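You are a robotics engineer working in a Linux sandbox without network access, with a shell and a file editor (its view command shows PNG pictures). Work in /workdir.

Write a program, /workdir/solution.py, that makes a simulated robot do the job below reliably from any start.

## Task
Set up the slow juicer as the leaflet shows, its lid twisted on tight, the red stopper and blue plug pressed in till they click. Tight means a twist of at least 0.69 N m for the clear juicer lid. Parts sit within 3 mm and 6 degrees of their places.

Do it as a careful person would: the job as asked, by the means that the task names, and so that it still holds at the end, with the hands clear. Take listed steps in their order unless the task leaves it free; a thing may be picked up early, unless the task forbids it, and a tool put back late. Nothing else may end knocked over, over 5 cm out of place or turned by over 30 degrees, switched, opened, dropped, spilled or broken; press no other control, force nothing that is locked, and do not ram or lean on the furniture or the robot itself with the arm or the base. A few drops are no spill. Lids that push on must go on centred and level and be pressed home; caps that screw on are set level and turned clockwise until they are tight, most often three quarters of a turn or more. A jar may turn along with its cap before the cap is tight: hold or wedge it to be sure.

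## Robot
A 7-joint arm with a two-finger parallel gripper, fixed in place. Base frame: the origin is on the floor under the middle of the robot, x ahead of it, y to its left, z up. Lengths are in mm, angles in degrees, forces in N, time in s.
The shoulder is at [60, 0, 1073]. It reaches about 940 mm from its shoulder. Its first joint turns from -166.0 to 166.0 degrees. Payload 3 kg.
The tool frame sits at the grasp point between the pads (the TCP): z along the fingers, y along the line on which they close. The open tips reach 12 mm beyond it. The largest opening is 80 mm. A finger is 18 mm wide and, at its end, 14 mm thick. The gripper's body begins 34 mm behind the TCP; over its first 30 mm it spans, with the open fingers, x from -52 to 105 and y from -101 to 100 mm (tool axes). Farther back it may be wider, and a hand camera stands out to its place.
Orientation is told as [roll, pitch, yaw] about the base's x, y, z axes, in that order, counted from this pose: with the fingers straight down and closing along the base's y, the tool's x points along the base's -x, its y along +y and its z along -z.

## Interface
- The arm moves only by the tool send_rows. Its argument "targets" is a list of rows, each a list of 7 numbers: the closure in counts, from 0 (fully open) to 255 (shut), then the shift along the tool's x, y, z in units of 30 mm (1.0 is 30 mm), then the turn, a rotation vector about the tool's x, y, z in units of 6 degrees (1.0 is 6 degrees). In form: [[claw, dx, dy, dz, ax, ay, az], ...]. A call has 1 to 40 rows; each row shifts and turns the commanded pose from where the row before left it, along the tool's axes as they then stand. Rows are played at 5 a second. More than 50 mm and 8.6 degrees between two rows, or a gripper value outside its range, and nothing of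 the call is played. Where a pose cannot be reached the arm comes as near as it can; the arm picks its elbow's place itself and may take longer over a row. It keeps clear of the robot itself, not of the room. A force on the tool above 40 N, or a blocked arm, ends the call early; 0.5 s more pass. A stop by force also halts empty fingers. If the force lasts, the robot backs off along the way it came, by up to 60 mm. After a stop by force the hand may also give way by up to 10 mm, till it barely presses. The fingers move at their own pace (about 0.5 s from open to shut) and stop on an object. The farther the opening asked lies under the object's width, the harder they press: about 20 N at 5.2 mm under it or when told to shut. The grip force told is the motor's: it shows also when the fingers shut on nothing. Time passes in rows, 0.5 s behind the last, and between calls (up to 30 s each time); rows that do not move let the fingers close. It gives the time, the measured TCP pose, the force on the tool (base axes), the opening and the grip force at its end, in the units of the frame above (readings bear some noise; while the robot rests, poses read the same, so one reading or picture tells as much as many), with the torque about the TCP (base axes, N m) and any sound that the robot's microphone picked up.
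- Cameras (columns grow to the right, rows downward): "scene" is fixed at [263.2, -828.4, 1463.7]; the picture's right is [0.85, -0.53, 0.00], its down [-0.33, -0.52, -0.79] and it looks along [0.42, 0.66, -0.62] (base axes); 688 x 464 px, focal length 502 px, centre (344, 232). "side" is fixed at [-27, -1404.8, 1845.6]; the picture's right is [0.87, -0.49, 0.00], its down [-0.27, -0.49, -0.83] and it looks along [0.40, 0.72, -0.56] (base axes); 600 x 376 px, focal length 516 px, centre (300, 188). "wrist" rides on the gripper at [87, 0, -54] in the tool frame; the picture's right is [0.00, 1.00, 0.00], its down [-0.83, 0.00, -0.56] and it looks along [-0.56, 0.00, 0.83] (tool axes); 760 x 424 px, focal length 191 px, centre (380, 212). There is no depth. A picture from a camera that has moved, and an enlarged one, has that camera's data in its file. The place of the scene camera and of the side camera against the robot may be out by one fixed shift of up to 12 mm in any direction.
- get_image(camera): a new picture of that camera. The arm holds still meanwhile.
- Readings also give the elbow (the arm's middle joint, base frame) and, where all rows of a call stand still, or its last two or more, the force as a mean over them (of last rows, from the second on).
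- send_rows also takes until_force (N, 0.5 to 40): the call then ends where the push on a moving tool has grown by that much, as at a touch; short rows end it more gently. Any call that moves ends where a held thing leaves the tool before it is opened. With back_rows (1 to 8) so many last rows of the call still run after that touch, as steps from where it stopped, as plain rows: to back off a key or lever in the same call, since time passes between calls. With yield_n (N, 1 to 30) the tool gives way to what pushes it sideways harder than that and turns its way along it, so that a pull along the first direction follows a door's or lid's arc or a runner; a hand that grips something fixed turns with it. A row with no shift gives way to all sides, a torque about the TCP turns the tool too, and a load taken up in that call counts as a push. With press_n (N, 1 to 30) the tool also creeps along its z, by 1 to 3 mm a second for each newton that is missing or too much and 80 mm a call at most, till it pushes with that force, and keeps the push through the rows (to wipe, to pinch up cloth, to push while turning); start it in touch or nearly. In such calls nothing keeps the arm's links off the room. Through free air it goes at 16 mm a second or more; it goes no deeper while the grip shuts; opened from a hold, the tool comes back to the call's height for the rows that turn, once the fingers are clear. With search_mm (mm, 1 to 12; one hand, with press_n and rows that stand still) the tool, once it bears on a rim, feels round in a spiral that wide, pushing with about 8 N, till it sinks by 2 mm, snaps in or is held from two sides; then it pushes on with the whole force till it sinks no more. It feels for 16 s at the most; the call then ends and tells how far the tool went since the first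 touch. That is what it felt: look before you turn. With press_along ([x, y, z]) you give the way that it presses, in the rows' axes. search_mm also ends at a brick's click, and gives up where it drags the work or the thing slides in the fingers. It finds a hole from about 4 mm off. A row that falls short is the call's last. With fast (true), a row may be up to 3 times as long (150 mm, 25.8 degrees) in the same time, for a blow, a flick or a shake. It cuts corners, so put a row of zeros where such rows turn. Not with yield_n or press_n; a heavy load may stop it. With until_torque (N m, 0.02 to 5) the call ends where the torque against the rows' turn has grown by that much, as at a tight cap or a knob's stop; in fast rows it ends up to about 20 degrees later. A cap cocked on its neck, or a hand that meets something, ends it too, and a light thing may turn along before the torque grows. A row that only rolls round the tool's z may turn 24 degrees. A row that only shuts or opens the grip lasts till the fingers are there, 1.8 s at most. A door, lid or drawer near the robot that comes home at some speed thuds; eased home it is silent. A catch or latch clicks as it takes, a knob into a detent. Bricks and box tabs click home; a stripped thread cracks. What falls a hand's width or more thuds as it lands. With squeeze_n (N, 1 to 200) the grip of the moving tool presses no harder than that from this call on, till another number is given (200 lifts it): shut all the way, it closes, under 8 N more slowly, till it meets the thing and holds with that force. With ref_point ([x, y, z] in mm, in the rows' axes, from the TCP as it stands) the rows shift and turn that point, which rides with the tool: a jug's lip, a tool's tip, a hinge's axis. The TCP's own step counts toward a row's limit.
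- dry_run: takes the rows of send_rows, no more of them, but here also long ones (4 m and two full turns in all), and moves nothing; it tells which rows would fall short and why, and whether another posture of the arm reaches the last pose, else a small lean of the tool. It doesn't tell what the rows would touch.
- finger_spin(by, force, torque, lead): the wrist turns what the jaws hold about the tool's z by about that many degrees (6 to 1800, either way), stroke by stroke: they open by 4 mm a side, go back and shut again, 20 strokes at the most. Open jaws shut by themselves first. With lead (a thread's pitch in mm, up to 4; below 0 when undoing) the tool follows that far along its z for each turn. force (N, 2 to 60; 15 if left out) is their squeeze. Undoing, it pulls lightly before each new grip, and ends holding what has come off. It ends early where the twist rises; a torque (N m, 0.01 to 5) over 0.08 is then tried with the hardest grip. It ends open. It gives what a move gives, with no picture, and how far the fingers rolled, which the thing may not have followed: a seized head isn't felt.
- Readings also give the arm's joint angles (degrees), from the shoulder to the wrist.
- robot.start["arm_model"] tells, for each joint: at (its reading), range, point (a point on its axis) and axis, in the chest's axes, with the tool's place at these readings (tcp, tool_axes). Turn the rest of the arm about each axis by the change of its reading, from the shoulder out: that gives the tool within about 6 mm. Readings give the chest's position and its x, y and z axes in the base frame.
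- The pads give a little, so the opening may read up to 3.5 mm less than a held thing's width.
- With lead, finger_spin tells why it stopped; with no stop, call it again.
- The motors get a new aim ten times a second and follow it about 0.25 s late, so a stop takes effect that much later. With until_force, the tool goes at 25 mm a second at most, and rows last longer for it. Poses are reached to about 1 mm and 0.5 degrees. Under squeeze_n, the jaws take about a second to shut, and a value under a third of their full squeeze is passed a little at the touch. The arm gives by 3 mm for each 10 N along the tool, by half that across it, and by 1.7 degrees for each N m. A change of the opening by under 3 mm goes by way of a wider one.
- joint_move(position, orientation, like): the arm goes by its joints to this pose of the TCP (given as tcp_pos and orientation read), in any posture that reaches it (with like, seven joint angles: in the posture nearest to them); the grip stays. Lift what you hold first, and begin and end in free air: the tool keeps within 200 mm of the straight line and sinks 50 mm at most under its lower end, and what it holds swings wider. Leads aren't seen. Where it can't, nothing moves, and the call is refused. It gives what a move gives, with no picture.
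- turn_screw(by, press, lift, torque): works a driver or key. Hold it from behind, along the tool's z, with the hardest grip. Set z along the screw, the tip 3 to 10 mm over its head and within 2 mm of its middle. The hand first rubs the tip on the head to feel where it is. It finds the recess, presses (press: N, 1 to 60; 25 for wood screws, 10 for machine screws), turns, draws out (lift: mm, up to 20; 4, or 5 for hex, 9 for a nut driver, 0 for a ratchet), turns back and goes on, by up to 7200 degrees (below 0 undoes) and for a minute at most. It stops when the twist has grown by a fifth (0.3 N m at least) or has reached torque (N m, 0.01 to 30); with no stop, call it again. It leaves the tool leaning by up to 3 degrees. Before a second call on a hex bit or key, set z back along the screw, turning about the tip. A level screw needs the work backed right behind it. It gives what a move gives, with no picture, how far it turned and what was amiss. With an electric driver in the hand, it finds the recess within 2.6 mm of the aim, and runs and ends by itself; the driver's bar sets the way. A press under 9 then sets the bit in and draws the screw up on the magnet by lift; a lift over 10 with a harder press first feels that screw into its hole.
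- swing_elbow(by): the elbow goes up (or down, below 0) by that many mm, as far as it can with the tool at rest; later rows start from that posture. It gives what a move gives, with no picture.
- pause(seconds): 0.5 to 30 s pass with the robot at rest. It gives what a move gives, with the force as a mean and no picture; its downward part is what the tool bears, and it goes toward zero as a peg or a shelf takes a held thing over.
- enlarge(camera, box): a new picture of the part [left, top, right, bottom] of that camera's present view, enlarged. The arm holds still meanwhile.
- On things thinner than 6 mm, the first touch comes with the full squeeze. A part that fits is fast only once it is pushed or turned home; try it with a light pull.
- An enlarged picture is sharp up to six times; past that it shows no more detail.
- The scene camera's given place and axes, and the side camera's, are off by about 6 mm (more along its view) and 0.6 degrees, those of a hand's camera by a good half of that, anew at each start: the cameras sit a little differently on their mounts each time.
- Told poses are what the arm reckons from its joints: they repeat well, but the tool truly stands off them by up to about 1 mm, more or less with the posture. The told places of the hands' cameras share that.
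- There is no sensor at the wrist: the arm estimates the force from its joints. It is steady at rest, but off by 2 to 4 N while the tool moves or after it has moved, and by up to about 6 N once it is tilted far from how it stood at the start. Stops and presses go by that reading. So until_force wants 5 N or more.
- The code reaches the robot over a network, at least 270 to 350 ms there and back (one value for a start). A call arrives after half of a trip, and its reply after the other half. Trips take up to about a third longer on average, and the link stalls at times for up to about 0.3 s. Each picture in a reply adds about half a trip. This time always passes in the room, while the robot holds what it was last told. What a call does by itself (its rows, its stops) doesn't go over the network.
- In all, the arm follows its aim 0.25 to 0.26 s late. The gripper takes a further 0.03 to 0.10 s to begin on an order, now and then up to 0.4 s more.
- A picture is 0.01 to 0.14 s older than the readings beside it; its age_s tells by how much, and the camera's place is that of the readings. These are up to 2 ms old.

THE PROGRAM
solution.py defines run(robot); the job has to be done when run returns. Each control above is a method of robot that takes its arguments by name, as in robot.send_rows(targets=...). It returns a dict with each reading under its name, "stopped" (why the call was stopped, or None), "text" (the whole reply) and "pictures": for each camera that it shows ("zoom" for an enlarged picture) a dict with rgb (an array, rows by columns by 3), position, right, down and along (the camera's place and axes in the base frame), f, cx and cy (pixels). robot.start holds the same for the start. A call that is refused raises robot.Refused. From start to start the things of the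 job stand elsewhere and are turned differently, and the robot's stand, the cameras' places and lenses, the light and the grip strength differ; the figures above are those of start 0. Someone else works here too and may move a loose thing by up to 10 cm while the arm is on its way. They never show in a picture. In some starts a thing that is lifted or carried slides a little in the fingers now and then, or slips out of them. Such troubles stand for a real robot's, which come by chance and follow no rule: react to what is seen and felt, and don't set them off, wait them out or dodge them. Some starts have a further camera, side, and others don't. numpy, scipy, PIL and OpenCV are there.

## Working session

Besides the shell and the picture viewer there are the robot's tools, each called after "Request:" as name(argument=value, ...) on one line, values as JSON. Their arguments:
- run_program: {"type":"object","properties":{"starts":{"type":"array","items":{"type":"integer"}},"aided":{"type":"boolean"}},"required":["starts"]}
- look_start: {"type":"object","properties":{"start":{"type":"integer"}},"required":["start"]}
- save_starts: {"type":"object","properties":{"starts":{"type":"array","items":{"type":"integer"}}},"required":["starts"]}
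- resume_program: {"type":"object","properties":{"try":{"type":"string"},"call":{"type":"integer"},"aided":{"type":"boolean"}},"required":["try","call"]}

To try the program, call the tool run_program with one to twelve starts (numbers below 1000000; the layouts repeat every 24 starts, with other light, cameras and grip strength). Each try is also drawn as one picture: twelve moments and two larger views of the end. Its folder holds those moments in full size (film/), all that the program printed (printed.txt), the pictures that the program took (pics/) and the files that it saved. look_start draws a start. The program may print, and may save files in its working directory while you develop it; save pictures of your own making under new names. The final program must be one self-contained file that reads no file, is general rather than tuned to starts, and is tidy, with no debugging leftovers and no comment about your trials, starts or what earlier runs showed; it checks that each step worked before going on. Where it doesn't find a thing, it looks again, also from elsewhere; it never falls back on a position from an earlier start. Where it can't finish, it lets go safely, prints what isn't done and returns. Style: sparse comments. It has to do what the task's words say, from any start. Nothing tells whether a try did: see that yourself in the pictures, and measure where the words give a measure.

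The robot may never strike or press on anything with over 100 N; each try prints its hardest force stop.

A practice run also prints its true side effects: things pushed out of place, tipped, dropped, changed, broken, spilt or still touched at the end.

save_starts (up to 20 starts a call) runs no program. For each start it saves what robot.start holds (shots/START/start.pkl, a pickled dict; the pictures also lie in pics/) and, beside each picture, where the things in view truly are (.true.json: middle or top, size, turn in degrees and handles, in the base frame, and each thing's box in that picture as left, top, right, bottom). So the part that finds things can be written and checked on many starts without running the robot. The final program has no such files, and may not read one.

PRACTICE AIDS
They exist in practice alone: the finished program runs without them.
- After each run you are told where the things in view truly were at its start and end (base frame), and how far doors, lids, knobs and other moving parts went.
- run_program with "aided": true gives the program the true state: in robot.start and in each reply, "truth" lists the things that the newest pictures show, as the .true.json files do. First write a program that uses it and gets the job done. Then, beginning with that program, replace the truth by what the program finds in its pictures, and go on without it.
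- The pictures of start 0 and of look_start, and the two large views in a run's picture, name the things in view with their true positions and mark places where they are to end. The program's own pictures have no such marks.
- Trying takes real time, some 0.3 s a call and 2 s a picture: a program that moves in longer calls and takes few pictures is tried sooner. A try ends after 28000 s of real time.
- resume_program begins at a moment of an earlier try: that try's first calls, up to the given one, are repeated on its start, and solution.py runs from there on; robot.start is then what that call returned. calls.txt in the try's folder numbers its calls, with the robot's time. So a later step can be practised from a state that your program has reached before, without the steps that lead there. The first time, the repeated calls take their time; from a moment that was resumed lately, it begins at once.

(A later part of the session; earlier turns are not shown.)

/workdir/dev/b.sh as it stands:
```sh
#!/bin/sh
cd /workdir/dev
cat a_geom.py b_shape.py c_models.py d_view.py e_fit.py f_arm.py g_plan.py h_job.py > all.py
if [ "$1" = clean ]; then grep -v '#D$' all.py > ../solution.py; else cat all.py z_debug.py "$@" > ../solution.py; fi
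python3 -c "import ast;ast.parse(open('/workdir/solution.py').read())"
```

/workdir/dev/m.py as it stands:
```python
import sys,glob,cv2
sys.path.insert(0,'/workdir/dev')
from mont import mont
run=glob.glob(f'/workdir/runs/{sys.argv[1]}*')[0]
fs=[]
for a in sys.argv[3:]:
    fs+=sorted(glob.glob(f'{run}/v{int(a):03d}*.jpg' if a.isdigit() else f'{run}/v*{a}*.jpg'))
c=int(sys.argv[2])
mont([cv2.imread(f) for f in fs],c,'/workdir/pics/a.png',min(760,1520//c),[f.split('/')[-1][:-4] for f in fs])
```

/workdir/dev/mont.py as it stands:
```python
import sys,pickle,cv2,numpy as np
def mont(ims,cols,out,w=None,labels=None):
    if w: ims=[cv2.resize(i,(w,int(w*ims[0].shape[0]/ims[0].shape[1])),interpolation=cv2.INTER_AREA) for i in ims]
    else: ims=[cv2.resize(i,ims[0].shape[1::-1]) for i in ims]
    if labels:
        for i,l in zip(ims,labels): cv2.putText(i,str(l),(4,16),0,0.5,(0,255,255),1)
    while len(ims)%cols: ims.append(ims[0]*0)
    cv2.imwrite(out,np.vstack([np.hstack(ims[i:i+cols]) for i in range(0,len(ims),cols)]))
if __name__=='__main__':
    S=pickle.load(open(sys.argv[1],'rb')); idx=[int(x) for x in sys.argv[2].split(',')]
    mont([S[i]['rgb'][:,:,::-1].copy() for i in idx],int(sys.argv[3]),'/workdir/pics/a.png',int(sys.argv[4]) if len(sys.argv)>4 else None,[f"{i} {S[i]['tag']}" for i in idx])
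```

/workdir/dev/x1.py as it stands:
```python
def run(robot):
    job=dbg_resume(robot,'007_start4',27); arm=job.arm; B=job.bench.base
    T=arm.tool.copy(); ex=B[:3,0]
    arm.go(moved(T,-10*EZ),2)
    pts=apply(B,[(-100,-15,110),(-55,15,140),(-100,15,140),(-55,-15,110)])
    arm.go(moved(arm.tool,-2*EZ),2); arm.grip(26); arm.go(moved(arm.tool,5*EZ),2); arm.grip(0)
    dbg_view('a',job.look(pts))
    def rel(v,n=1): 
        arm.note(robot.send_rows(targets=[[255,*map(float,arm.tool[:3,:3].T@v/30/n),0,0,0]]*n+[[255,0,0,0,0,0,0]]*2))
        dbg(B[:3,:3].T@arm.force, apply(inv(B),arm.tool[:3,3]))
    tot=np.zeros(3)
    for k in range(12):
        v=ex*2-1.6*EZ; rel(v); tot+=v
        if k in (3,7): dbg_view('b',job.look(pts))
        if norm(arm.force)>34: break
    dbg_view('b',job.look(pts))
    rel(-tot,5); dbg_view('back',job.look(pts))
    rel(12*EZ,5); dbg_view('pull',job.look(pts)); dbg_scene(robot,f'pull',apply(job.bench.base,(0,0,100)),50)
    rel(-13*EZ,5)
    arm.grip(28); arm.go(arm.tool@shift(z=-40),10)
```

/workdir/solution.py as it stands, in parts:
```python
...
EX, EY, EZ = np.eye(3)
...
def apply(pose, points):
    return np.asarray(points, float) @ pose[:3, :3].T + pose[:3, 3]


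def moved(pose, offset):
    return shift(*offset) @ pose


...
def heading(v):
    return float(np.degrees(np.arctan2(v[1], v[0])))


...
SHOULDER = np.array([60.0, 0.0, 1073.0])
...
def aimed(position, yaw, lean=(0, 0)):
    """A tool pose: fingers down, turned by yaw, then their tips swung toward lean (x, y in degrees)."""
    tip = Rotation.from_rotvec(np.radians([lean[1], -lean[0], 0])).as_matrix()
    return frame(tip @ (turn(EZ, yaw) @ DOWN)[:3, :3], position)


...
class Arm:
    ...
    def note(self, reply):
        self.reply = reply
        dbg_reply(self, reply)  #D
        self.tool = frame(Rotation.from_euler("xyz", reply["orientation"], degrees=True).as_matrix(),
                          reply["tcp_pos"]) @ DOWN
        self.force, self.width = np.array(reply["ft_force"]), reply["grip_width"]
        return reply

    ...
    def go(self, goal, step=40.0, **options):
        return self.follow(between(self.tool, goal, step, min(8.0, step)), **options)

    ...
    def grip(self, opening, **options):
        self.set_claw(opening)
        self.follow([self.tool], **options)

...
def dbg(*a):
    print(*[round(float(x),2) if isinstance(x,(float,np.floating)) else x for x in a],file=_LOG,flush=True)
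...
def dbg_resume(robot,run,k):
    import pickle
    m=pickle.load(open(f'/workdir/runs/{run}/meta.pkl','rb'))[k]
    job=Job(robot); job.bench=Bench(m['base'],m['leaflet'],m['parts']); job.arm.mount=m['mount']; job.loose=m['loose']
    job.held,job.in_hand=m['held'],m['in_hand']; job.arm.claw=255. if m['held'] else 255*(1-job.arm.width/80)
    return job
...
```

View /workdir/pics/a.png

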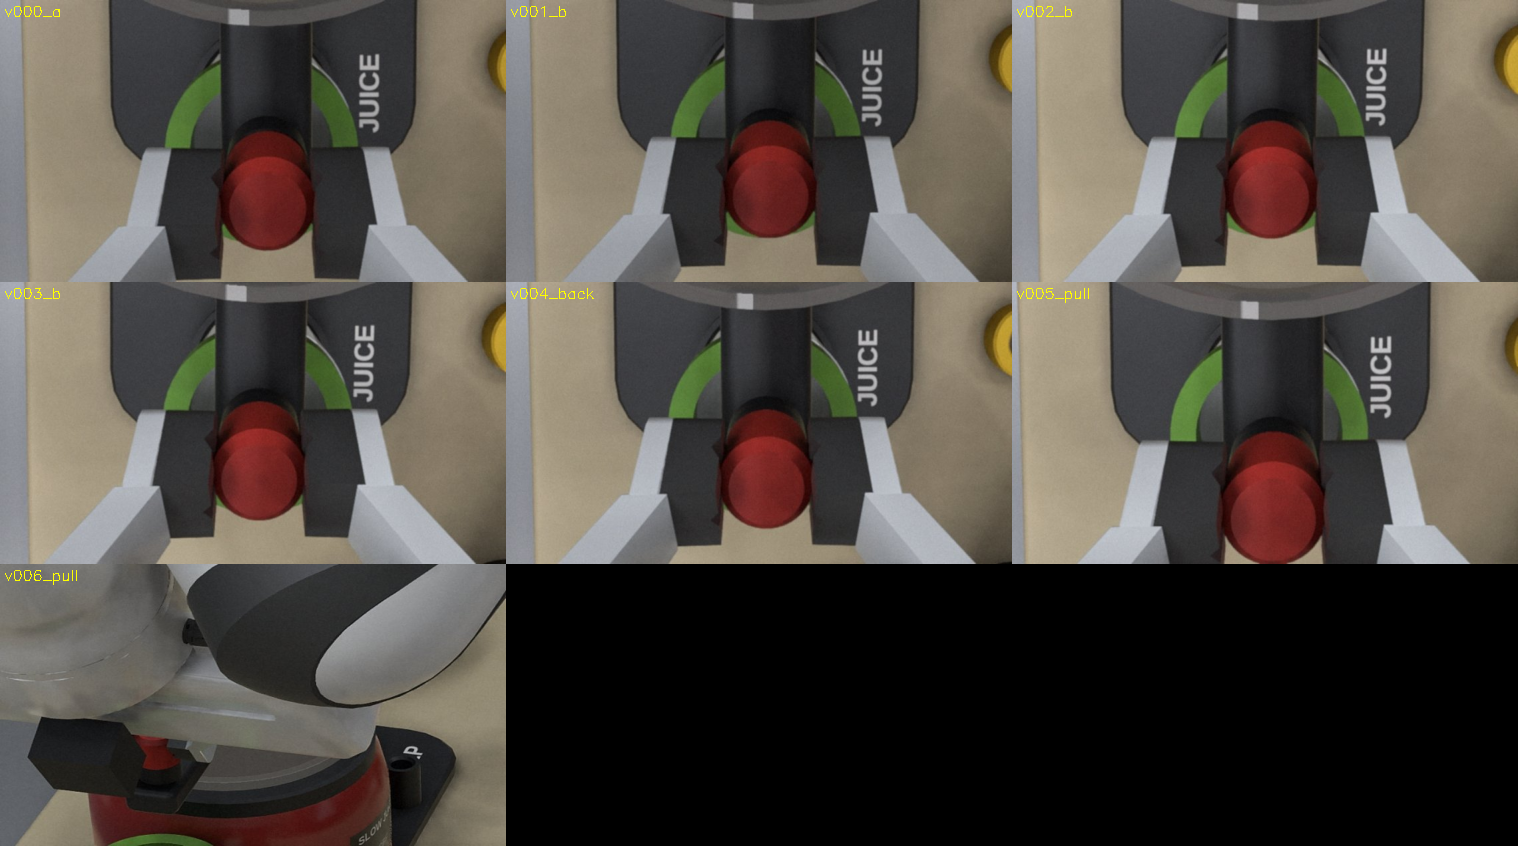

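```bash
cd /workdir/dev
grep " 430.4 s\| 449.4 s" ../runs/007_start4/calls.txt
cat > x2.py <<'E'
def run(robot):
    job=dbg_resume(robot,'007_start4',51); arm=job.arm; B=job.bench.base
    arm.grip(62)
    T=aimed(apply(B,(0,0,128.3+80)),heading(B[:3,3]-SHOULDER)+195)
    arm.go(moved(arm.tool,40*EZ)); arm.go(moved(T,40*EZ)); arm.go(T,5); arm.grip(0)
    dbg(arm.reply["joints allow a turn about the tool's z of"])
    for k in range(22):
        arm.note(robot.send_rows(targets=[[255,0,0,0,0,0,5/6]]*3+[[255,0,0,0,0,0,0]]*2,until_torque=0.9))
        dbg(k,'yaw',heading(arm.tool[:3,0]),'z',arm.tool[2,3]-762-80,arm.force,arm.reply['torque'],arm.reply['stopped'],arm.reply.get('heard'))
        if arm.reply['stopped']: break
    for k in range(3):
        arm.note(robot.pause(seconds=0.5)); dbg(heading(arm.tool[:3,0]),arm.reply['torque'])
    arm.grip(62);dbg(heading(arm.tool[:3,0]),arm.reply['torque']); arm.go(moved(arm.tool,40*EZ))
E
./b.sh x2.py
```

```text
185 430.4 s send_rows
187 449.4 s send_rows
```

```bash
cd /workdir; ls dev runs; cat dev/x2.py; wc -l dev/*.py
```

```text
dev:
a_geom.py
all.py
b.sh
b_shape.py
c_models.py
cal0.pkl
calib0.py
d_view.py
e1.py
e2.py
e3.py
e_fit.py
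f_arm.py
g_plan.py
h_job.py
leaf.pkl
lib0.py
m.py
mk.sh
mont.py
t10.py
t11.py
t12.py
t13.py
t14.py
t15.py
t16.py
t17.py
t18.py
t2.py
t3.py
t4.py
t5.py
t6.py
t7.py
t8.py
t9.py
x1.py
x2.py
z_debug.py

runs:
002_start0
003_start0
004_start0
005_start1
005_start15
005_start18
005_start3
006_start4
007_start4
008_start4
009_start4
010_start4
011_start4
def run(robot):
    job=dbg_resume(robot,'007_start4',51); arm=job.arm; B=job.bench.base
    arm.grip(62)
    T=aimed(apply(B,(0,0,128.3+80)),heading(B[:3,3]-SHOULDER)+195)
    arm.go(moved(arm.tool,40*EZ)); arm.go(moved(T,40*EZ)); arm.go(T,5); arm.grip(0)
    dbg(arm.reply["joints allow a turn about the tool's z of"])
    for k in range(22):
        arm.note(robot.send_rows(targets=[[255,0,0,0,0,0,5/6]]*3+[[255,0,0,0,0,0,0]]*2,until_torque=0.9))
        dbg(k,'yaw',heading(arm.tool[:3,0]),'z',arm.tool[2,3]-762-80,arm.force,arm.reply['torque'],arm.reply['stopped'],arm.reply.get('heard'))
        if arm.reply['stopped']: break
    for k in range(3):
        arm.note(robot.pause(seconds=0.5)); dbg(heading(arm.tool[:3,0]),arm.reply['torque'])
    arm.grip(62);dbg(heading(arm.tool[:3,0]),arm.reply['torque']); arm.go(moved(arm.tool,40*EZ))
    84 dev/a_geom.py
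  1347 dev/all.py
   218 dev/b_shape.py
    68 dev/c_models.py
    18 dev/calib0.py
   131 dev/d_view.py
    16 dev/e1.py
    21 dev/e2.py
    28 dev/e3.py
   276 dev/e_fit.py
   113 dev/f_arm.py
   258 dev/g_plan.py
   199 dev/h_job.py
    53 dev/lib0.py
     9 dev/m.py
    11 dev/mont.py
    12 dev/t10.py
    15 dev/t11.py
    18 dev/t12.py
    16 dev/t13.py
    27 dev/t14.py
    18 dev/t15.py
     6 dev/t16.py
    10 dev/t17.py
    11 dev/t18.py
    10 dev/t2.py
    33 dev/t3.py
    31 dev/t4.py
    49 dev/t5.py
    38 dev/t6.py
    11 dev/t7.py
     5 dev/t8.py
     8 dev/t9.py
    20 dev/x1.py
    13 dev/x2.py
    37 dev/z_debug.py
  3238 total
```

Request:
resume_program(try="007_start4", call=185)

```text
start 4: the program ran to its end; ended at 494 s after 32 calls; force stops 0; side effects: none; picture: runs/012_start4/film.png
truly, at the start (base frame, mm): clear juice beaker middle [211.0, 356.0, 786.0], turned 54.0 degrees; black pulp beaker middle [779.0, -69.0, 779.0], turned -151.0 degrees; green froth sieve middle [535.0, 70.0, 776.0], turned 100.0 degrees; clear juicing drum middle [316.0, 689.0, 790.0], turned -98.0 degrees; yellow shaft seal middle [396.0, 354.0, 768.0], turned -21.0 degrees; white wiper frame middle [131.0, 538.0, 794.0], turned 114.0 degrees; gold strainer basket middle [296.0, 452.0, 800.0], turned 48.0 degrees; brown auger middle [543.0, 191.0, 805.0], turned 30.0 degrees; red hopper middle [851.0, 96.0, 783.0], turned 105.0 degrees; black pusher middle [704.0, 55.0, 801.0], turned -166.0 degrees; orange cleaning brush middle [479.0, 211.0, 818.0], turned -45.0 degrees; clear juicer lid middle [725.0, 233.0, 810.0], turned -45.0 degrees; red spout stopper middle [293.0, 349.0, 774.0], turned 76.0 degrees; blue pulp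 plug middle [472.0, 125.0, 774.0], turned 90.0 degrees; juicer motor base middle [543.0, 373.0, 820.0], turned -45.0 degrees; beige prep board middle [501.0, 331.0, 767.0], turned -45.0 degrees
truly, at the end (base frame, mm): clear juice beaker middle [472.0, 446.0, 799.0], turned 118.0 degrees; black pulp beaker middle [615.0, 302.0, 799.0], turned -131.0 degrees; green froth sieve middle [471.0, 446.0, 824.0], turned 162.0 degrees; clear juicing drum middle [542.0, 375.0, 870.0], turned -48.0 degrees; yellow shaft seal middle [544.0, 373.0, 854.0], turned -41.0 degrees; white wiper frame middle [543.0, 373.0, 880.0], turned 137.0 degrees; gold strainer basket middle [544.0, 373.0, 886.0], turned 128.0 degrees; brown auger middle [544.0, 374.0, 903.0], turned 73.0 degrees; red hopper middle [851.0, 96.0, 783.0], turned 105.0 degrees; black pusher middle [704.0, 55.0, 801.0], turned -166.0 degrees; orange cleaning brush middle [479.0, 211.0, 818.0], turned -45.0 degrees; clear juicer lid middle [543.0, 374.0, 936.0], turned 133.0 degrees; red spout stopper middle [425.0, 353.0, 771.0], turned -101.0 degrees; blue pulp plug middle [598.0, 312.0, 894.0], turned -2.0 degrees; juicer motor base middle [543.0, 374.0, 820.0], turned -45.0 degrees; beige prep board middle [501.0, 331.0, 767.0], turned -45.0 degrees
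```

```bash
cd /workdir; cat runs/012_start4/log.txt; cat dev/a_geom.py dev/b_shape.py dev/c_models.py
```

```text
    . 430.4 p [541.2, 372.9, 972.7] F [-0.8, 0.0, 1.7] T [-0.15, -0.11, 0.14] w 47.1 26.9 | stopped in row 29: the force on the tool changed by as much as was asked; the commanded pose now lies on the row's line, as far along as the tool got
    . 431.6 p [541.2, 372.9, 972.7] F [-0.2, 0.4, 1.7] T [-0.2, -0.06, 0.09] w 62.0 0.0 | mean force: [-0.38, 0.24, 1.84]
    . 432.7 p [541.2, 373.0, 1013.0] F [-0.4, 0.0, -0.5] T [-0.04, 0.03, -0.03] w 62.0 0.0 | 
    . 438.1 p [541.8, 372.6, 1010.2] F [0.5, 1.3, 1.0] T [-0.37, 0.13, 0.07] w 62.0 0.1 | 
    . 440.6 p [541.9, 373.5, 970.2] F [-0.1, 0.8, 0.8] T [-0.02, -0.01, 0.21] w 62.0 0.0 | 
    . 442.3 p [541.7, 373.6, 970.4] F [0.1, 1.2, 1.2] T [-0.02, 0.05, 0.1] w 47.4 27.3 | mean force: [0.12, 1.14, 1.11]
[310.0, -50.0]
    . 444.1 p [541.5, 373.9, 970.1] F [-0.6, 0.3, 1.3] T [-0.23, 0.08, 0.13] w 47.4 26.9 | mean force: [-0.71, 0.3, 1.26]
0 yaw 37.8 z 128.1 [-0.6  0.3  1.3] [-0.23, 0.08, 0.13] None None
    . 446.7 p [541.5, 373.9, 969.9] F [0.4, 0.6, -0.4] T [-0.09, 0.01, 0.07] w 47.4 27.1 | mean force: [0.23, 0.64, 1.18]
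1 yaw 22.7 z 127.9 [ 0.4  0.6 -0.4] [-0.09, 0.01, 0.07] None None
    . 448.5 p [541.6, 374.0, 970.0] F [1.4, 0.9, -2.4] T [-0.19, 0.06, 0.05] w 47.4 27.1 | mean force: [1.4, 0.79, -2.72]
2 yaw 7.8 z 128.0 [ 1.4  0.9 -2.4] [-0.19, 0.06, 0.05] None None
    . 450.6 p [541.9, 374.0, 969.7] F [1.7, 0.4, -2.4] T [-0.12, 0.27, 0.18] w 47.4 27.0 | mean force: [1.88, 0.84, -2.5]
3 yaw -7.3 z 127.7 [ 1.7  0.4 -2.4] [-0.12, 0.27, 0.18] None None
    . 452.4 p [541.9, 373.7, 969.6] F [0.1, 0.9, -3.9] T [-0.05, 0.08, 0.5] w 47.4 27.0 | mean force: [0.14, 0.89, -4.14]
4 yaw -21.8 z 127.6 [ 0.1  0.9 -3.9] [-0.05, 0.08, 0.5] None None
    . 454.2 p [542.2, 373.8, 969.3] F [-0.9, 0.3, -1.9] T [-0.08, -0.16, 0.94] w 47.4 26.4 | mean force: [-0.87, 0.27, -1.92]
5 yaw -36.2 z 127.3 [-0.9  0.3 -1.9] [-0.08, -0.16, 0.94] None None
    . 456.1 p [542.0, 374.1, 970.2] F [-1.3, 0.9, 0.2] T [-0.03, 0.04, 0.49] w 47.7 27.2 | mean force: [-1.31, 0.74, 0.05]
6 yaw -51.4 z 128.2 [-1.3  0.9  0.2] [-0.03, 0.04, 0.49] None None
    . 458.0 p [541.3, 374.9, 970.9] F [-1.6, 3.8, 1.1] T [-0.25, 0.1, 0.87] w 46.8 25.6 | mean force: [-1.35, 3.49, 1.02]
7 yaw -65.7 z 128.9 [-1.6  3.8  1.1] [-0.25, 0.1, 0.87] None None
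    . 460.6 p [541.8, 373.2, 971.6] F [-1.5, 0.5, 2.9] T [-0.08, -0.07, 0.3] w 47.7 27.4 | mean force: [-1.81, 0.73, 1.38]
8 yaw -81.4 z 129.6 [-1.5  0.5  2.9] [-0.08, -0.07, 0.3] None None
    . 462.9 p [541.7, 372.9, 971.7] F [-1.1, -2.2, 2.1] T [0.02, -0.19, 0.97] w 46.8 25.7 | mean force: [-0.98, -2.22, 2.23]
9 yaw -95.8 z 129.7 [-1.1 -2.2  2.1] [0.02, -0.19, 0.97] None None
    . 464.7 p [541.6, 373.5, 972.1] F [-0.2, -1.2, 5.0] T [-0.05, -0.09, 0.55] w 47.7 27.1 | mean force: [-0.43, -1.28, 4.75]
10 yaw -111.8 z 130.1 [-0.2 -1.2  5. ] [-0.05, -0.09, 0.55] None None
    . 467.0 p [541.7, 374.0, 971.9] F [-1.2, -1.6, 5.2] T [0.15, -0.04, 0.96] w 46.8 25.3 | mean force: [-1.09, -1.61, 5.17]
11 yaw -126.0 z 129.9 [-1.2 -1.6  5.2] [0.15, -0.04, 0.96] None None
    . 468.8 p [541.9, 374.1, 971.8] F [1.9, 2.0, 3.0] T [-0.02, -0.05, 0.32] w 47.7 26.9 | mean force: [1.07, 0.83, 3.44]
12 yaw -141.6 z 129.8 [1.9 2.  3. ] [-0.02, -0.05, 0.32] None None
    . 471.2 p [541.1, 373.6, 971.8] F [-2.7, 0.7, 4.4] T [-0.24, -0.08, 0.88] w 46.8 25.7 | mean force: [-2.43, 0.4, 4.4]
13 yaw -155.9 z 129.8 [-2.7  0.7  4.4] [-0.24, -0.08, 0.88] None None
    . 473.1 p [540.9, 373.8, 971.9] F [-3.1, 0.2, 6.2] T [-0.17, -0.33, 0.54] w 47.7 26.8 | mean force: [-3.2, 0.29, 6.19]
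14 yaw -171.3 z 129.9 [-3.1  0.2  6.2] [-0.17, -0.33, 0.54] None None
    . 475.4 p [540.8, 374.0, 971.8] F [-4.4, 1.0, 4.5] T [-0.25, -0.01, 0.91] w 46.8 25.5 | mean force: [-4.6, 0.94, 4.42]
15 yaw 174.4 z 129.8 [-4.4  1.   4.5] [-0.25, -0.01, 0.91] None None
    . 477.2 p [541.8, 374.1, 971.6] F [-1.3, 1.0, 4.4] T [-0.32, -0.17, 0.59] w 47.7 27.3 | mean force: [-1.15, 1.21, 4.24]
16 yaw 158.3 z 129.6 [-1.3  1.   4.4] [-0.32, -0.17, 0.59] None None
    . 479.5 p [542.8, 373.6, 971.7] F [1.3, -0.5, 4.4] T [-0.14, 0.1, 1.0] w 46.8 25.0 | mean force: [0.62, -0.53, 4.96]
17 yaw 144.3 z 129.7 [ 1.3 -0.5  4.4] [-0.14, 0.1, 1.0] None None
    . 481.3 p [541.9, 373.9, 971.8] F [-1.8, 0.4, 6.5] T [-0.05, -0.07, 0.73] w 47.7 27.2 | mean force: [-1.85, 0.24, 6.35]
18 yaw 128.7 z 129.8 [-1.8  0.4  6.5] [-0.05, -0.07, 0.73] None None
    . 483.1 p [541.9, 373.8, 971.8] F [1.6, 0.4, 4.5] T [-0.25, 0.24, 1.02] w 46.8 25.7 | mean force: [1.77, 0.47, 4.48]
19 yaw 114.2 z 129.8 [1.6 0.4 4.5] [-0.25, 0.24, 1.02] None None
    . 485.0 p [541.9, 373.7, 971.9] F [-0.7, 0.8, 3.4] T [-0.08, -0.18, 0.66] w 47.7 27.3 | mean force: [-0.73, 0.36, 3.58]
20 yaw 98.4 z 129.9 [-0.7  0.8  3.4] [-0.08, -0.18, 0.66] None None
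    . 486.8 p [541.9, 371.3, 971.2] F [0.3, -3.9, 3.8] T [-0.43, 0.15, 0.74] w 46.8 25.8 | mean force: [0.37, -4.01, 3.88]
21 yaw 83.8 z 129.2 [ 0.3 -3.9  3.8] [-0.43, 0.15, 0.74] None None
    . 488.2 p [541.9, 371.4, 971.2] F [0.5, -3.4, 3.9] T [-0.45, 0.14, 0.75] w 46.8 25.4 | mean force: [0.4, -3.59, 3.85]
83.7 [-0.45, 0.14, 0.75]
    . 489.5 p [542.0, 371.5, 971.3] F [0.5, -3.6, 3.8] T [-0.41, 0.16, 0.75] w 46.8 25.5 | mean force: [0.5, -3.47, 3.9]
83.7 [-0.41, 0.16, 0.75]
    . 490.9 p [542.0, 371.5, 971.3] F [0.7, -3.4, 4.1] T [-0.44, 0.12, 0.75] w 46.8 25.9 | mean force: [0.58, -3.43, 3.92]
83.7 [-0.44, 0.12, 0.75]
    . 492.9 p [541.9, 371.1, 971.1] F [2.2, 1.4, 0.0] T [-0.34, 0.21, 0.13] w 62.0 0.0 | mean force: [2.15, 1.43, 0.06]
83.9 [-0.34, 0.21, 0.13]
    . 494.0 p [542.4, 373.8, 1010.4] F [-1.5, 0.8, 0.5] T [-0.3, -0.1, 0.14] w 62.0 0.1 | 
"""Sets up the slow juicer: finds each part with the hand camera, fits it, and checks its seat."""
import functools

import cv2
import numpy as np
from scipy.spatial import ConvexHull
from scipy.spatial.transform import Rotation

EX, EY, EZ = np.eye(3)
TABLE, BOARD = 750.0, 762.0


# ---------------------------------------------------------------- geometry

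def norm(v):
    return np.linalg.norm(v, axis=-1)


def unit(v):
    v = np.asarray(v, float)
    return v / np.maximum(norm(v), 1e-9)[..., None]


def frame(rot=None, pos=(0, 0, 0)):
    pose = np.eye(4)
    if rot is not None:
        pose[:3, :3] = rot
    pose[:3, 3] = pos
    return pose


def shift(x=0.0, y=0.0, z=0.0):
    return frame(None, (x, y, z))


def turn(axis, degrees):
    return frame(Rotation.from_rotvec(unit(axis) * np.radians(degrees)).as_matrix())


def inv(pose):
    return np.linalg.inv(pose)


def apply(pose, points):
    return np.asarray(points, float) @ pose[:3, :3].T + pose[:3, 3]


def moved(pose, offset):
    return shift(*offset) @ pose


def twisted(pose, twist, pivot):
    """The pose after a shift twist[:3] and a turn twist[3:] (radians) about a point."""
    rot = Rotation.from_rotvec(twist[3:]).as_matrix()
    return frame(rot, pivot + twist[:3] - rot @ pivot) @ pose


def swing(a, b):
    """The shortest turn that takes direction a to direction b."""
    axis = np.cross(a, b)
    return turn(axis if norm(axis) > 1e-9 else EX, angle(a, b))


def angle(a, b):
    return float(np.degrees(np.arccos(np.clip(unit(a) @ unit(b), -1, 1))))


def turn_between(a, b):
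    return float(np.degrees(Rotation.from_matrix(a[:3, :3].T @ b[:3, :3]).magnitude()))


def heading(v):
    return float(np.degrees(np.arctan2(v[1], v[0])))


def wrap(degrees, period=360):
    return (degrees + period / 2) % period - period / 2


def ring(radius, count, z=0.0):
    a = (np.arange(count) + 0.5) * 2 * np.pi / count
    return np.c_[radius * np.cos(a), radius * np.sin(a), np.full(count, z)]


# ---------------------------------------------------------------- solids

# hue, saturation, and brightness relative to the bright part of the picture
COLOURS = {
    "red": ((-20, 13), (0.42, 2), (-1, 9)),
    "orange": ((14, 35), (0.64, 2), (0.3, 9)),
    "brown": ((8, 34), (0.27, 0.8), (-1, 0.8)),
    "gold": ((28, 54), (0.55, 2), (-1, 1.1)),
    "yellow": ((36, 62), (0.5, 2), (0.3, 9)),
    "green": ((68, 130), (0.35, 2), (-1, 9)),
    "blue": ((195, 235), (0.38, 2), (-1, 9)),
    "black": (None, (-1, 0.42), (-1, 0.58)),
    "grey": (None, (-1, 0.2), (0.25, 9)),
    "white": (None, (-1, 0.22), (0.5, 9)),
    "clear": (None, (-1, 0.23), (0.46, 9)),
    "smoke": (None, (-1, 0.4), (0.22, 9)),
}


class Lathe:
    """A body of revolution; the outline (r, z) is closed and runs outward along the bottom first."""

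    def __init__(self, colour, outline, at=(0, 0), blunt=()):
        self.colour, self.at = colour, np.array([*at, 0.0])
        self.solid = colour not in ("clear", "smoke")
        self.a = np.array(outline, float)
        self.b = np.roll(self.a, -1, 0)
        self.along = unit(self.b - self.a)
        self.length = norm(self.b - self.a)
        self.out = np.c_[self.along[:, 1], -self.along[:, 0]]
        self.faces = np.flatnonzero(self.a[:, 0] + self.b[:, 0] > 0)
        self.corners = [i for i in range(len(self.a)) if self.a[i, 0] > 0 and i not in blunt]

    def creases(self, step):
        """Points, tangents and outward normals of the circular edges."""
        for i in self.corners:
            r, z = self.a[i]
            radial = ring(1, int(np.clip(2 * np.pi * r / step, 10, 90)))
            nr, nz = unit(self.out[i] + self.out[i - 1])
            yield self.at + r * radial + z * EZ, np.cross(EZ, radial), nr * radial + nz * EZ

    def outlines(self, eye, step):
        eye = eye - self.at
        for i in self.faces:
            (nr, nz), (r, z) = self.out[i], self.a[i]
            count = int(self.length[i] / step + 0.4)
            cos = (nr * r - nz * (eye[2] - z)) / (nr * norm(eye[:2]) + 1e-9)
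            if nr < 0.1 or abs(cos) > 0.98 or not count:
                continue
            rz = self.a[i] + np.outer((np.arange(count) + 0.5) / count, self.b[i] - self.a[i])
            for side in (-1, 1):
                phi = np.arctan2(eye[1], eye[0]) + side * np.arccos(cos)
                basis = np.array([[np.cos(phi), np.sin(phi), 0], EZ])
                both = np.tile([self.along[i] @ basis, self.out[i] @ basis], (count, 1, 1))
                yield self.at + rz @ basis, both[:, 0], both[:, 1]

    def skin(self, step):
        for i in self.faces:
            count = max(1, int(self.length[i] / step + 0.5))
            for s in (np.arange(count) + 0.5) / count:
                r, z = self.a[i] + s * (self.b[i] - self.a[i])
                radial = ring(1, max(3, int(2 * np.pi * r / step)))
                yield self.at + r * radial + z * EZ, self.out[i, 0] * radial + self.out[i, 1] * EZ

    def hides(self, points, eye):
        p, d, f = points - self.at, eye - points, self.faces
        nr, nz = self.out[f].T
        k = (self.out[f] * self.a[f]).sum(1) - p[:, 2:] * nz
        m = d[:, 2:] * nz
        qa = nr ** 2 * (d[:, :2] ** 2).sum(1)[:, None] - m ** 2
        qb = nr ** 2 * (p[:, :2] * d[:, :2]).sum(1)[:, None] + k * m
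        qc = nr ** 2 * (p[:, :2] ** 2).sum(1)[:, None] - k ** 2
        root = np.sqrt(np.maximum(qb ** 2 - qa * qc, 0))
        hit = np.zeros(len(p), bool)
        for sign in (-1, 1):
            t = (sign * root - qb) / np.where(np.abs(qa) < 1e-9, 1e-9, qa)
            dr = np.hypot(p[:, :1] + t * d[:, :1], p[:, 1:2] + t * d[:, 1:2]) - self.a[f, 0]
            dz = p[:, 2:] + t * d[:, 2:] - self.a[f, 1]
            s = dr * self.along[f, 0] + dz * self.along[f, 1]
            on = (np.abs(dr * nr + dz * nz) < 0.02) & (s >= 0) & (s <= self.length[f])
            hit |= (on & (t > 0) & (t < 1)).any(1)
        return hit

    def distance(self, points):
        p = points - self.at
        r, z = np.hypot(p[:, :1], p[:, 1:2]), p[:, 2:]
        f = self.faces
        dr, dz = r - self.a[f, 0], z - self.a[f, 1]
        s = np.clip(dr * self.along[f, 0] + dz * self.along[f, 1], 0, self.length[f])
        gap = np.hypot(dr - s * self.along[f, 0], dz - s * self.along[f, 1]).min(1)
        spans = (z > self.a[f, 1]) != (z > self.b[f, 1])
        outside_of = (dr * self.along[f, 1] - dz * self.along[f, 0]) * self.along[f, 1] < 0
        return np.where((spans & outside_of).sum(1) % 2, -gap, gap)


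class Block:
    """A box; only a box with sharp edges lends them to a fit."""

    def __init__(self, colour, low, high, pose=None, sharp=False):
        self.colour, self.sharp, self.solid = colour, sharp, True
        self.half = np.abs(np.subtract(high, low)) / 2
        self.pose = (np.eye(4) if pose is None else pose) @ shift(*np.add(low, high) / 2)
        self.back = inv(self.pose)

    def creases(self, step):
        for axis in range(3 if self.sharp else 0):
            count = int(2 * self.half[axis] / step)
            for signs in ((1, 1), (1, -1), (-1, 1), (-1, -1)):
                out = np.tile(np.insert(signs, axis, 0), (count, 1))
                p = out * self.half
                p[:, axis] = ((np.arange(count) + 0.5) / max(count, 1) * 2 - 1) * self.half[axis]
                rot = self.pose[:3, :3]
                yield apply(self.pose, p), np.tile(rot[:, axis], (count, 1)), unit(out) @ rot.T

    def outlines(self, eye, step):
        return ()

    def skin(self, step):
        counts = np.maximum(1, 2 * self.half / step + 0.5).astype(int)
        for axis in range(3):
            for side in (-1, 1):
                ticks = [(np.arange(n) + 0.5) / n * 2 - 1 for n in counts]
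                ticks[axis] = [side]
                p = np.stack(np.meshgrid(*ticks), -1).reshape(-1, 3) * self.half
                yield apply(self.pose, p), np.tile(side * self.pose[:3, axis], (len(p), 1))

    def hides(self, points, eye):
        p = apply(self.back, points)
        d = apply(self.back, eye) - p + 1e-9
        t0, t1 = (-self.half - p) / d, (self.half - p) / d
        return np.maximum(np.minimum(t0, t1).max(1), 0) < np.minimum(np.maximum(t0, t1).min(1), 1)

    def distance(self, points):
        q = np.abs(apply(self.back, points)) - self.half
        return norm(np.maximum(q, 0)) + np.minimum(q.max(1), 0)


class Wire:
    """A thin edge along a path, such as a rib or the outline of a plate."""
    solid, colour = False, None

    def __init__(self, path):
        self.path = np.array(path, float)

    def creases(self, step):
        run = np.r_[0, np.cumsum(norm(np.diff(self.path, axis=0)))]
        s = np.arange(step / 2, run[-1], step)
        p, q = (np.stack([np.interp(s + ds, run, c) for c in self.path.T], 1) for ds in (0, 0.1))
        yield p, unit(q - p), np.tile(EZ, (len(p), 1))

    def outlines(self, eye, step):
        return ()

    def skin(self, step):
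        return ()

    def distance(self, points):
        return np.full(len(points), np.inf)


class Shape:
    """A rigid thing made of solids, with its origin at the middle of its foot.

    The solids are round about the axis; marks are not, and repeat after period degrees.
    """

    def __init__(self, *solids, marks=(), period=0, lying=90, step=None):
        self.solids, self.period, self.lying = solids + tuple(marks), period, lying
        cloud = np.vstack([p for s in self.solids for p, *_ in (*s.skin(6), *s.creases(6))])
        self.height, self.radius = cloud[:, 2].max(), norm(cloud[:, :2]).max()
        self.middle = self.height / 2 * EZ
        self.size = norm(cloud - self.middle).max()
        self.step = step or min(self.size / 9, 5)
        self.fixed = [c for s in self.solids for c in s.creases(self.step)]
        patches = [(p, n, s.colour) for s in self.solids for p, n in s.skin(1.4 * self.step)]
        self.cloud = np.vstack([c[0] for c in patches + self.fixed])
        self.hull = self.cloud[ConvexHull(self.cloud).vertices]
        patches = [p for p in patches if p[2] in COLOURS]
        if patches:
            order = np.random.default_rng(0).permutation(sum(len(p[0]) for p in patches))[:500]
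            self.skin, self.normals = (np.vstack([p[i] for p in patches])[order] for i in (0, 1))
            self.colours = np.concatenate([[c] * len(p) for p, _, c in patches])[order]
            self.main_colour = max(sorted(set(self.colours)), key=list(self.colours).count)
        self.core = Shape(*solids, lying=lying) if marks else self
        self.marks = Marks(self, *marks) if marks else None

    def hides(self, points, eye):
        hidden = np.zeros(len(points), bool)
        for solid in self.solids:
            if solid.solid:
                hidden |= solid.hides(points, eye)
        return hidden

    def edges(self, eye):
        """Points and tangents of the edges seen from a point."""
        parts = self.fixed + [c for s in self.solids for c in s.outlines(eye, self.step)]
        points, tangents, normals = (np.vstack([c[i] for c in parts]) for i in range(3))
        seen = ~self.hides(points + 0.25 * normals, eye)
        return points[seen], tangents[seen]

    def patches(self, eye, most):
        """Points of the surface seen from a point, and their colours."""
        index = np.flatnonzero((unit(eye - self.skin) * self.normals).sum(1) > 0.3)[:2 * most]
        index = index[~self.hides(self.skin[index] + 0.25 * self.normals[index], eye)][:most]
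        return self.skin[index], self.colours[index]

    def distance(self, points):
        return np.min([s.distance(points) for s in self.solids], axis=0)


class Marks(Shape):
    """Only the marks of a shape, hidden by the whole of it."""

    def __init__(self, whole, *marks):
        super().__init__(*marks, step=3)
        self.hides = whole.hides


# ---------------------------------------------------------------- the parts

def tube(colour, inner, outer, low, high, at=(0, 0)):
    return Lathe(colour, [(inner, low), (outer, low), (outer, high), (inner, high)], at)


def beaker(colour):
    return Shape(Lathe(colour, [(0, 0), (25.8, 0), (29, 58), (26, 58), (23, 4.2), (0, 4.2)]))


def plug(colour, stem, head):
    return Shape(Lathe(colour, [(0, 0), (stem - 1.4, 0), (stem, 1.4), (stem, 8), (head, 8), (head, 22),
                                (head - 2, 24), (0, 24)], blunt=(2, 3)))


def plate_outline(x, y, r, z):
    corners = [(x - r, y - r), (r - x, y - r), (r - x, r - y), (x - r, r - y)]
    path = [(cx + r * np.cos(a), cy + r * np.sin(a), z) for k, (cx, cy) in enumerate(corners)
            for a in np.radians(np.linspace(90 * k, 90 * k + 90, 7))]
    return Wire(path + path[:1])


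def strut(colour, degrees):
    return Block(colour, (45, -4, 6), (49.5, 4, 54), turn(EZ, degrees), sharp=True)


SHAPES = {
    "juice beaker": beaker("clear"),
    "pulp beaker": beaker("black"),
    "sieve": Shape(tube("green", 21.9, 29.5, 18, 28),
                   Lathe("steel", [(0, 0), (17, 0), (24.3, 18), (22, 18), (15, 3), (0, 3)], blunt=(2, 3))),
    "drum": Shape(Lathe("smoke", [(10, 0.5), (55, 0.5), (55, 56), (52, 56), (51, 55), (51, 6), (10, 6)], blunt=(0, 3)),
                  marks=(Block("black", (-102, -10, 18), (-54, 10, 34)), tube("black", 5.4, 9, 34, 42, (-88, 0)),
                         Block("grey", (54, -17, 16), (102, 17, 34)), tube("grey", 8.7, 12.5, 34, 42, (86, 0))),
                  period=360),
    "stopper": plug("red", 4.9, 9),
    "plug": plug("blue", 7.8, 12),
    "seal": Shape(Lathe("yellow", [(11, 0), (16, 0), (17, 0.9), (17, 11), (16, 12), (11, 12), (9.9, 11), (9.9, 0.9)],
                        blunt=(0, 1))),
    "wiper": Shape(tube("white", 44.5, 49.8, 0, 6),
                   Lathe("white", [(44.5, 54), (49.8, 54), (49.8, 64), (45.4, 64), (44.5, 63)], blunt=(3,)),
                   marks=(strut("white", 0), strut("red", 90), strut("white", 180), strut("red", 270)), period=180),
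    "strainer": Shape(tube("black", 39.9, 43.7, 60, 76), tube("black", 17.8, 32.9, 0, 4.3),
                      Lathe("gold", [(30.2, 4.3), (32.8, 4.3), (42.9, 60), (40, 60)], blunt=(1, 2, 3))),
    "auger": Shape(Lathe("brown", [(0, 0), (23.4, 0), (27, 44), (12, 64), (12, 84), (10, 86), (0, 86)])),
    "lid": Shape(tube("black", 55.6, 59.4, 0, 14),
                 Lathe("smoke", [(51, 14), (55, 14), (55, 46.2), (24, 46.2), (24, 95.2), (23, 96), (21, 96), (21, 42.5),
                                 (51, 42.5)], blunt=(0, 1, 5, 8))),
    "hopper": Shape(Lathe("red", [(24.5, 0), (28.2, 0), (28.2, 16.8), (45.9, 30), (45.9, 42), (41.9, 42), (41.9, 30),
                                  (26.5, 18), (22, 18), (21, 17), (21, 14), (24.5, 14)], blunt=(8,))),
    "pusher": Shape(Lathe("black", [(0, 0), (19.8, 0), (20, 38.5), (25, 38.5), (25, 43.2), (13, 43.2), (13, 75),
                                    (10, 78), (0, 78)]), lying=82),
    "brush": Shape(Lathe("orange", [(0, 0), (4.3, 0), (4.3, 43), (6, 49.5), (6, 74), (3, 80), (0, 80)], blunt=(2, 3, 4, 5)),
                   Lathe("bristle", [(0, 80), (7.5, 80), (7.5, 113), (0, 113)], blunt=(1, 2)), step=2.5),
}
BASE = Shape(Lathe("black", [(0, 79), (61.2, 79), (61.2, 88.5), (57.8, 88.5), (55.8, 86.4), (55.8, 80), (0, 80)]),
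             Lathe("red", [(0, 6), (66.2, 6), (66.2, 46), (62, 79), (0, 79)], blunt=(2, 3)),
             Lathe("black", [(0, 80), (9.5, 80), (9.5, 95), (8, 96.5), (0, 96.5)]),
             Lathe("steel", [(0, 96.5), (6.6, 96.5), (6.6, 113), (4.4, 116), (0, 116)], blunt=(1,)),
             Lathe("steel", [(0, 80), (3.8, 80), (3.8, 85.5), (0, 85.5)], (0, 32)),
             tube("black", 27, 30, 6, 12, (-101, 0)), tube("black", 27, 30, 6, 12, (101, 0)),
             tube("black", 5, 8.5, 6, 32, (68, -54)),
             plate_outline(137.5, 67.5, 25, 6), period=360)
HOLDERS = Shape(tube("wood", 5, 8.5, 0, 22, (70, -160)), tube("wood", 8.5, 12, 0, 9, (12, -124)),
                tube("wood", 5.5, 9, 0, 9, (14, -187)))
LEAFLET = Shape(Block("white", (-210, 0, 0), (210, 2, 297), turn(EX, -30), sharp=True), period=360, step=10)
```

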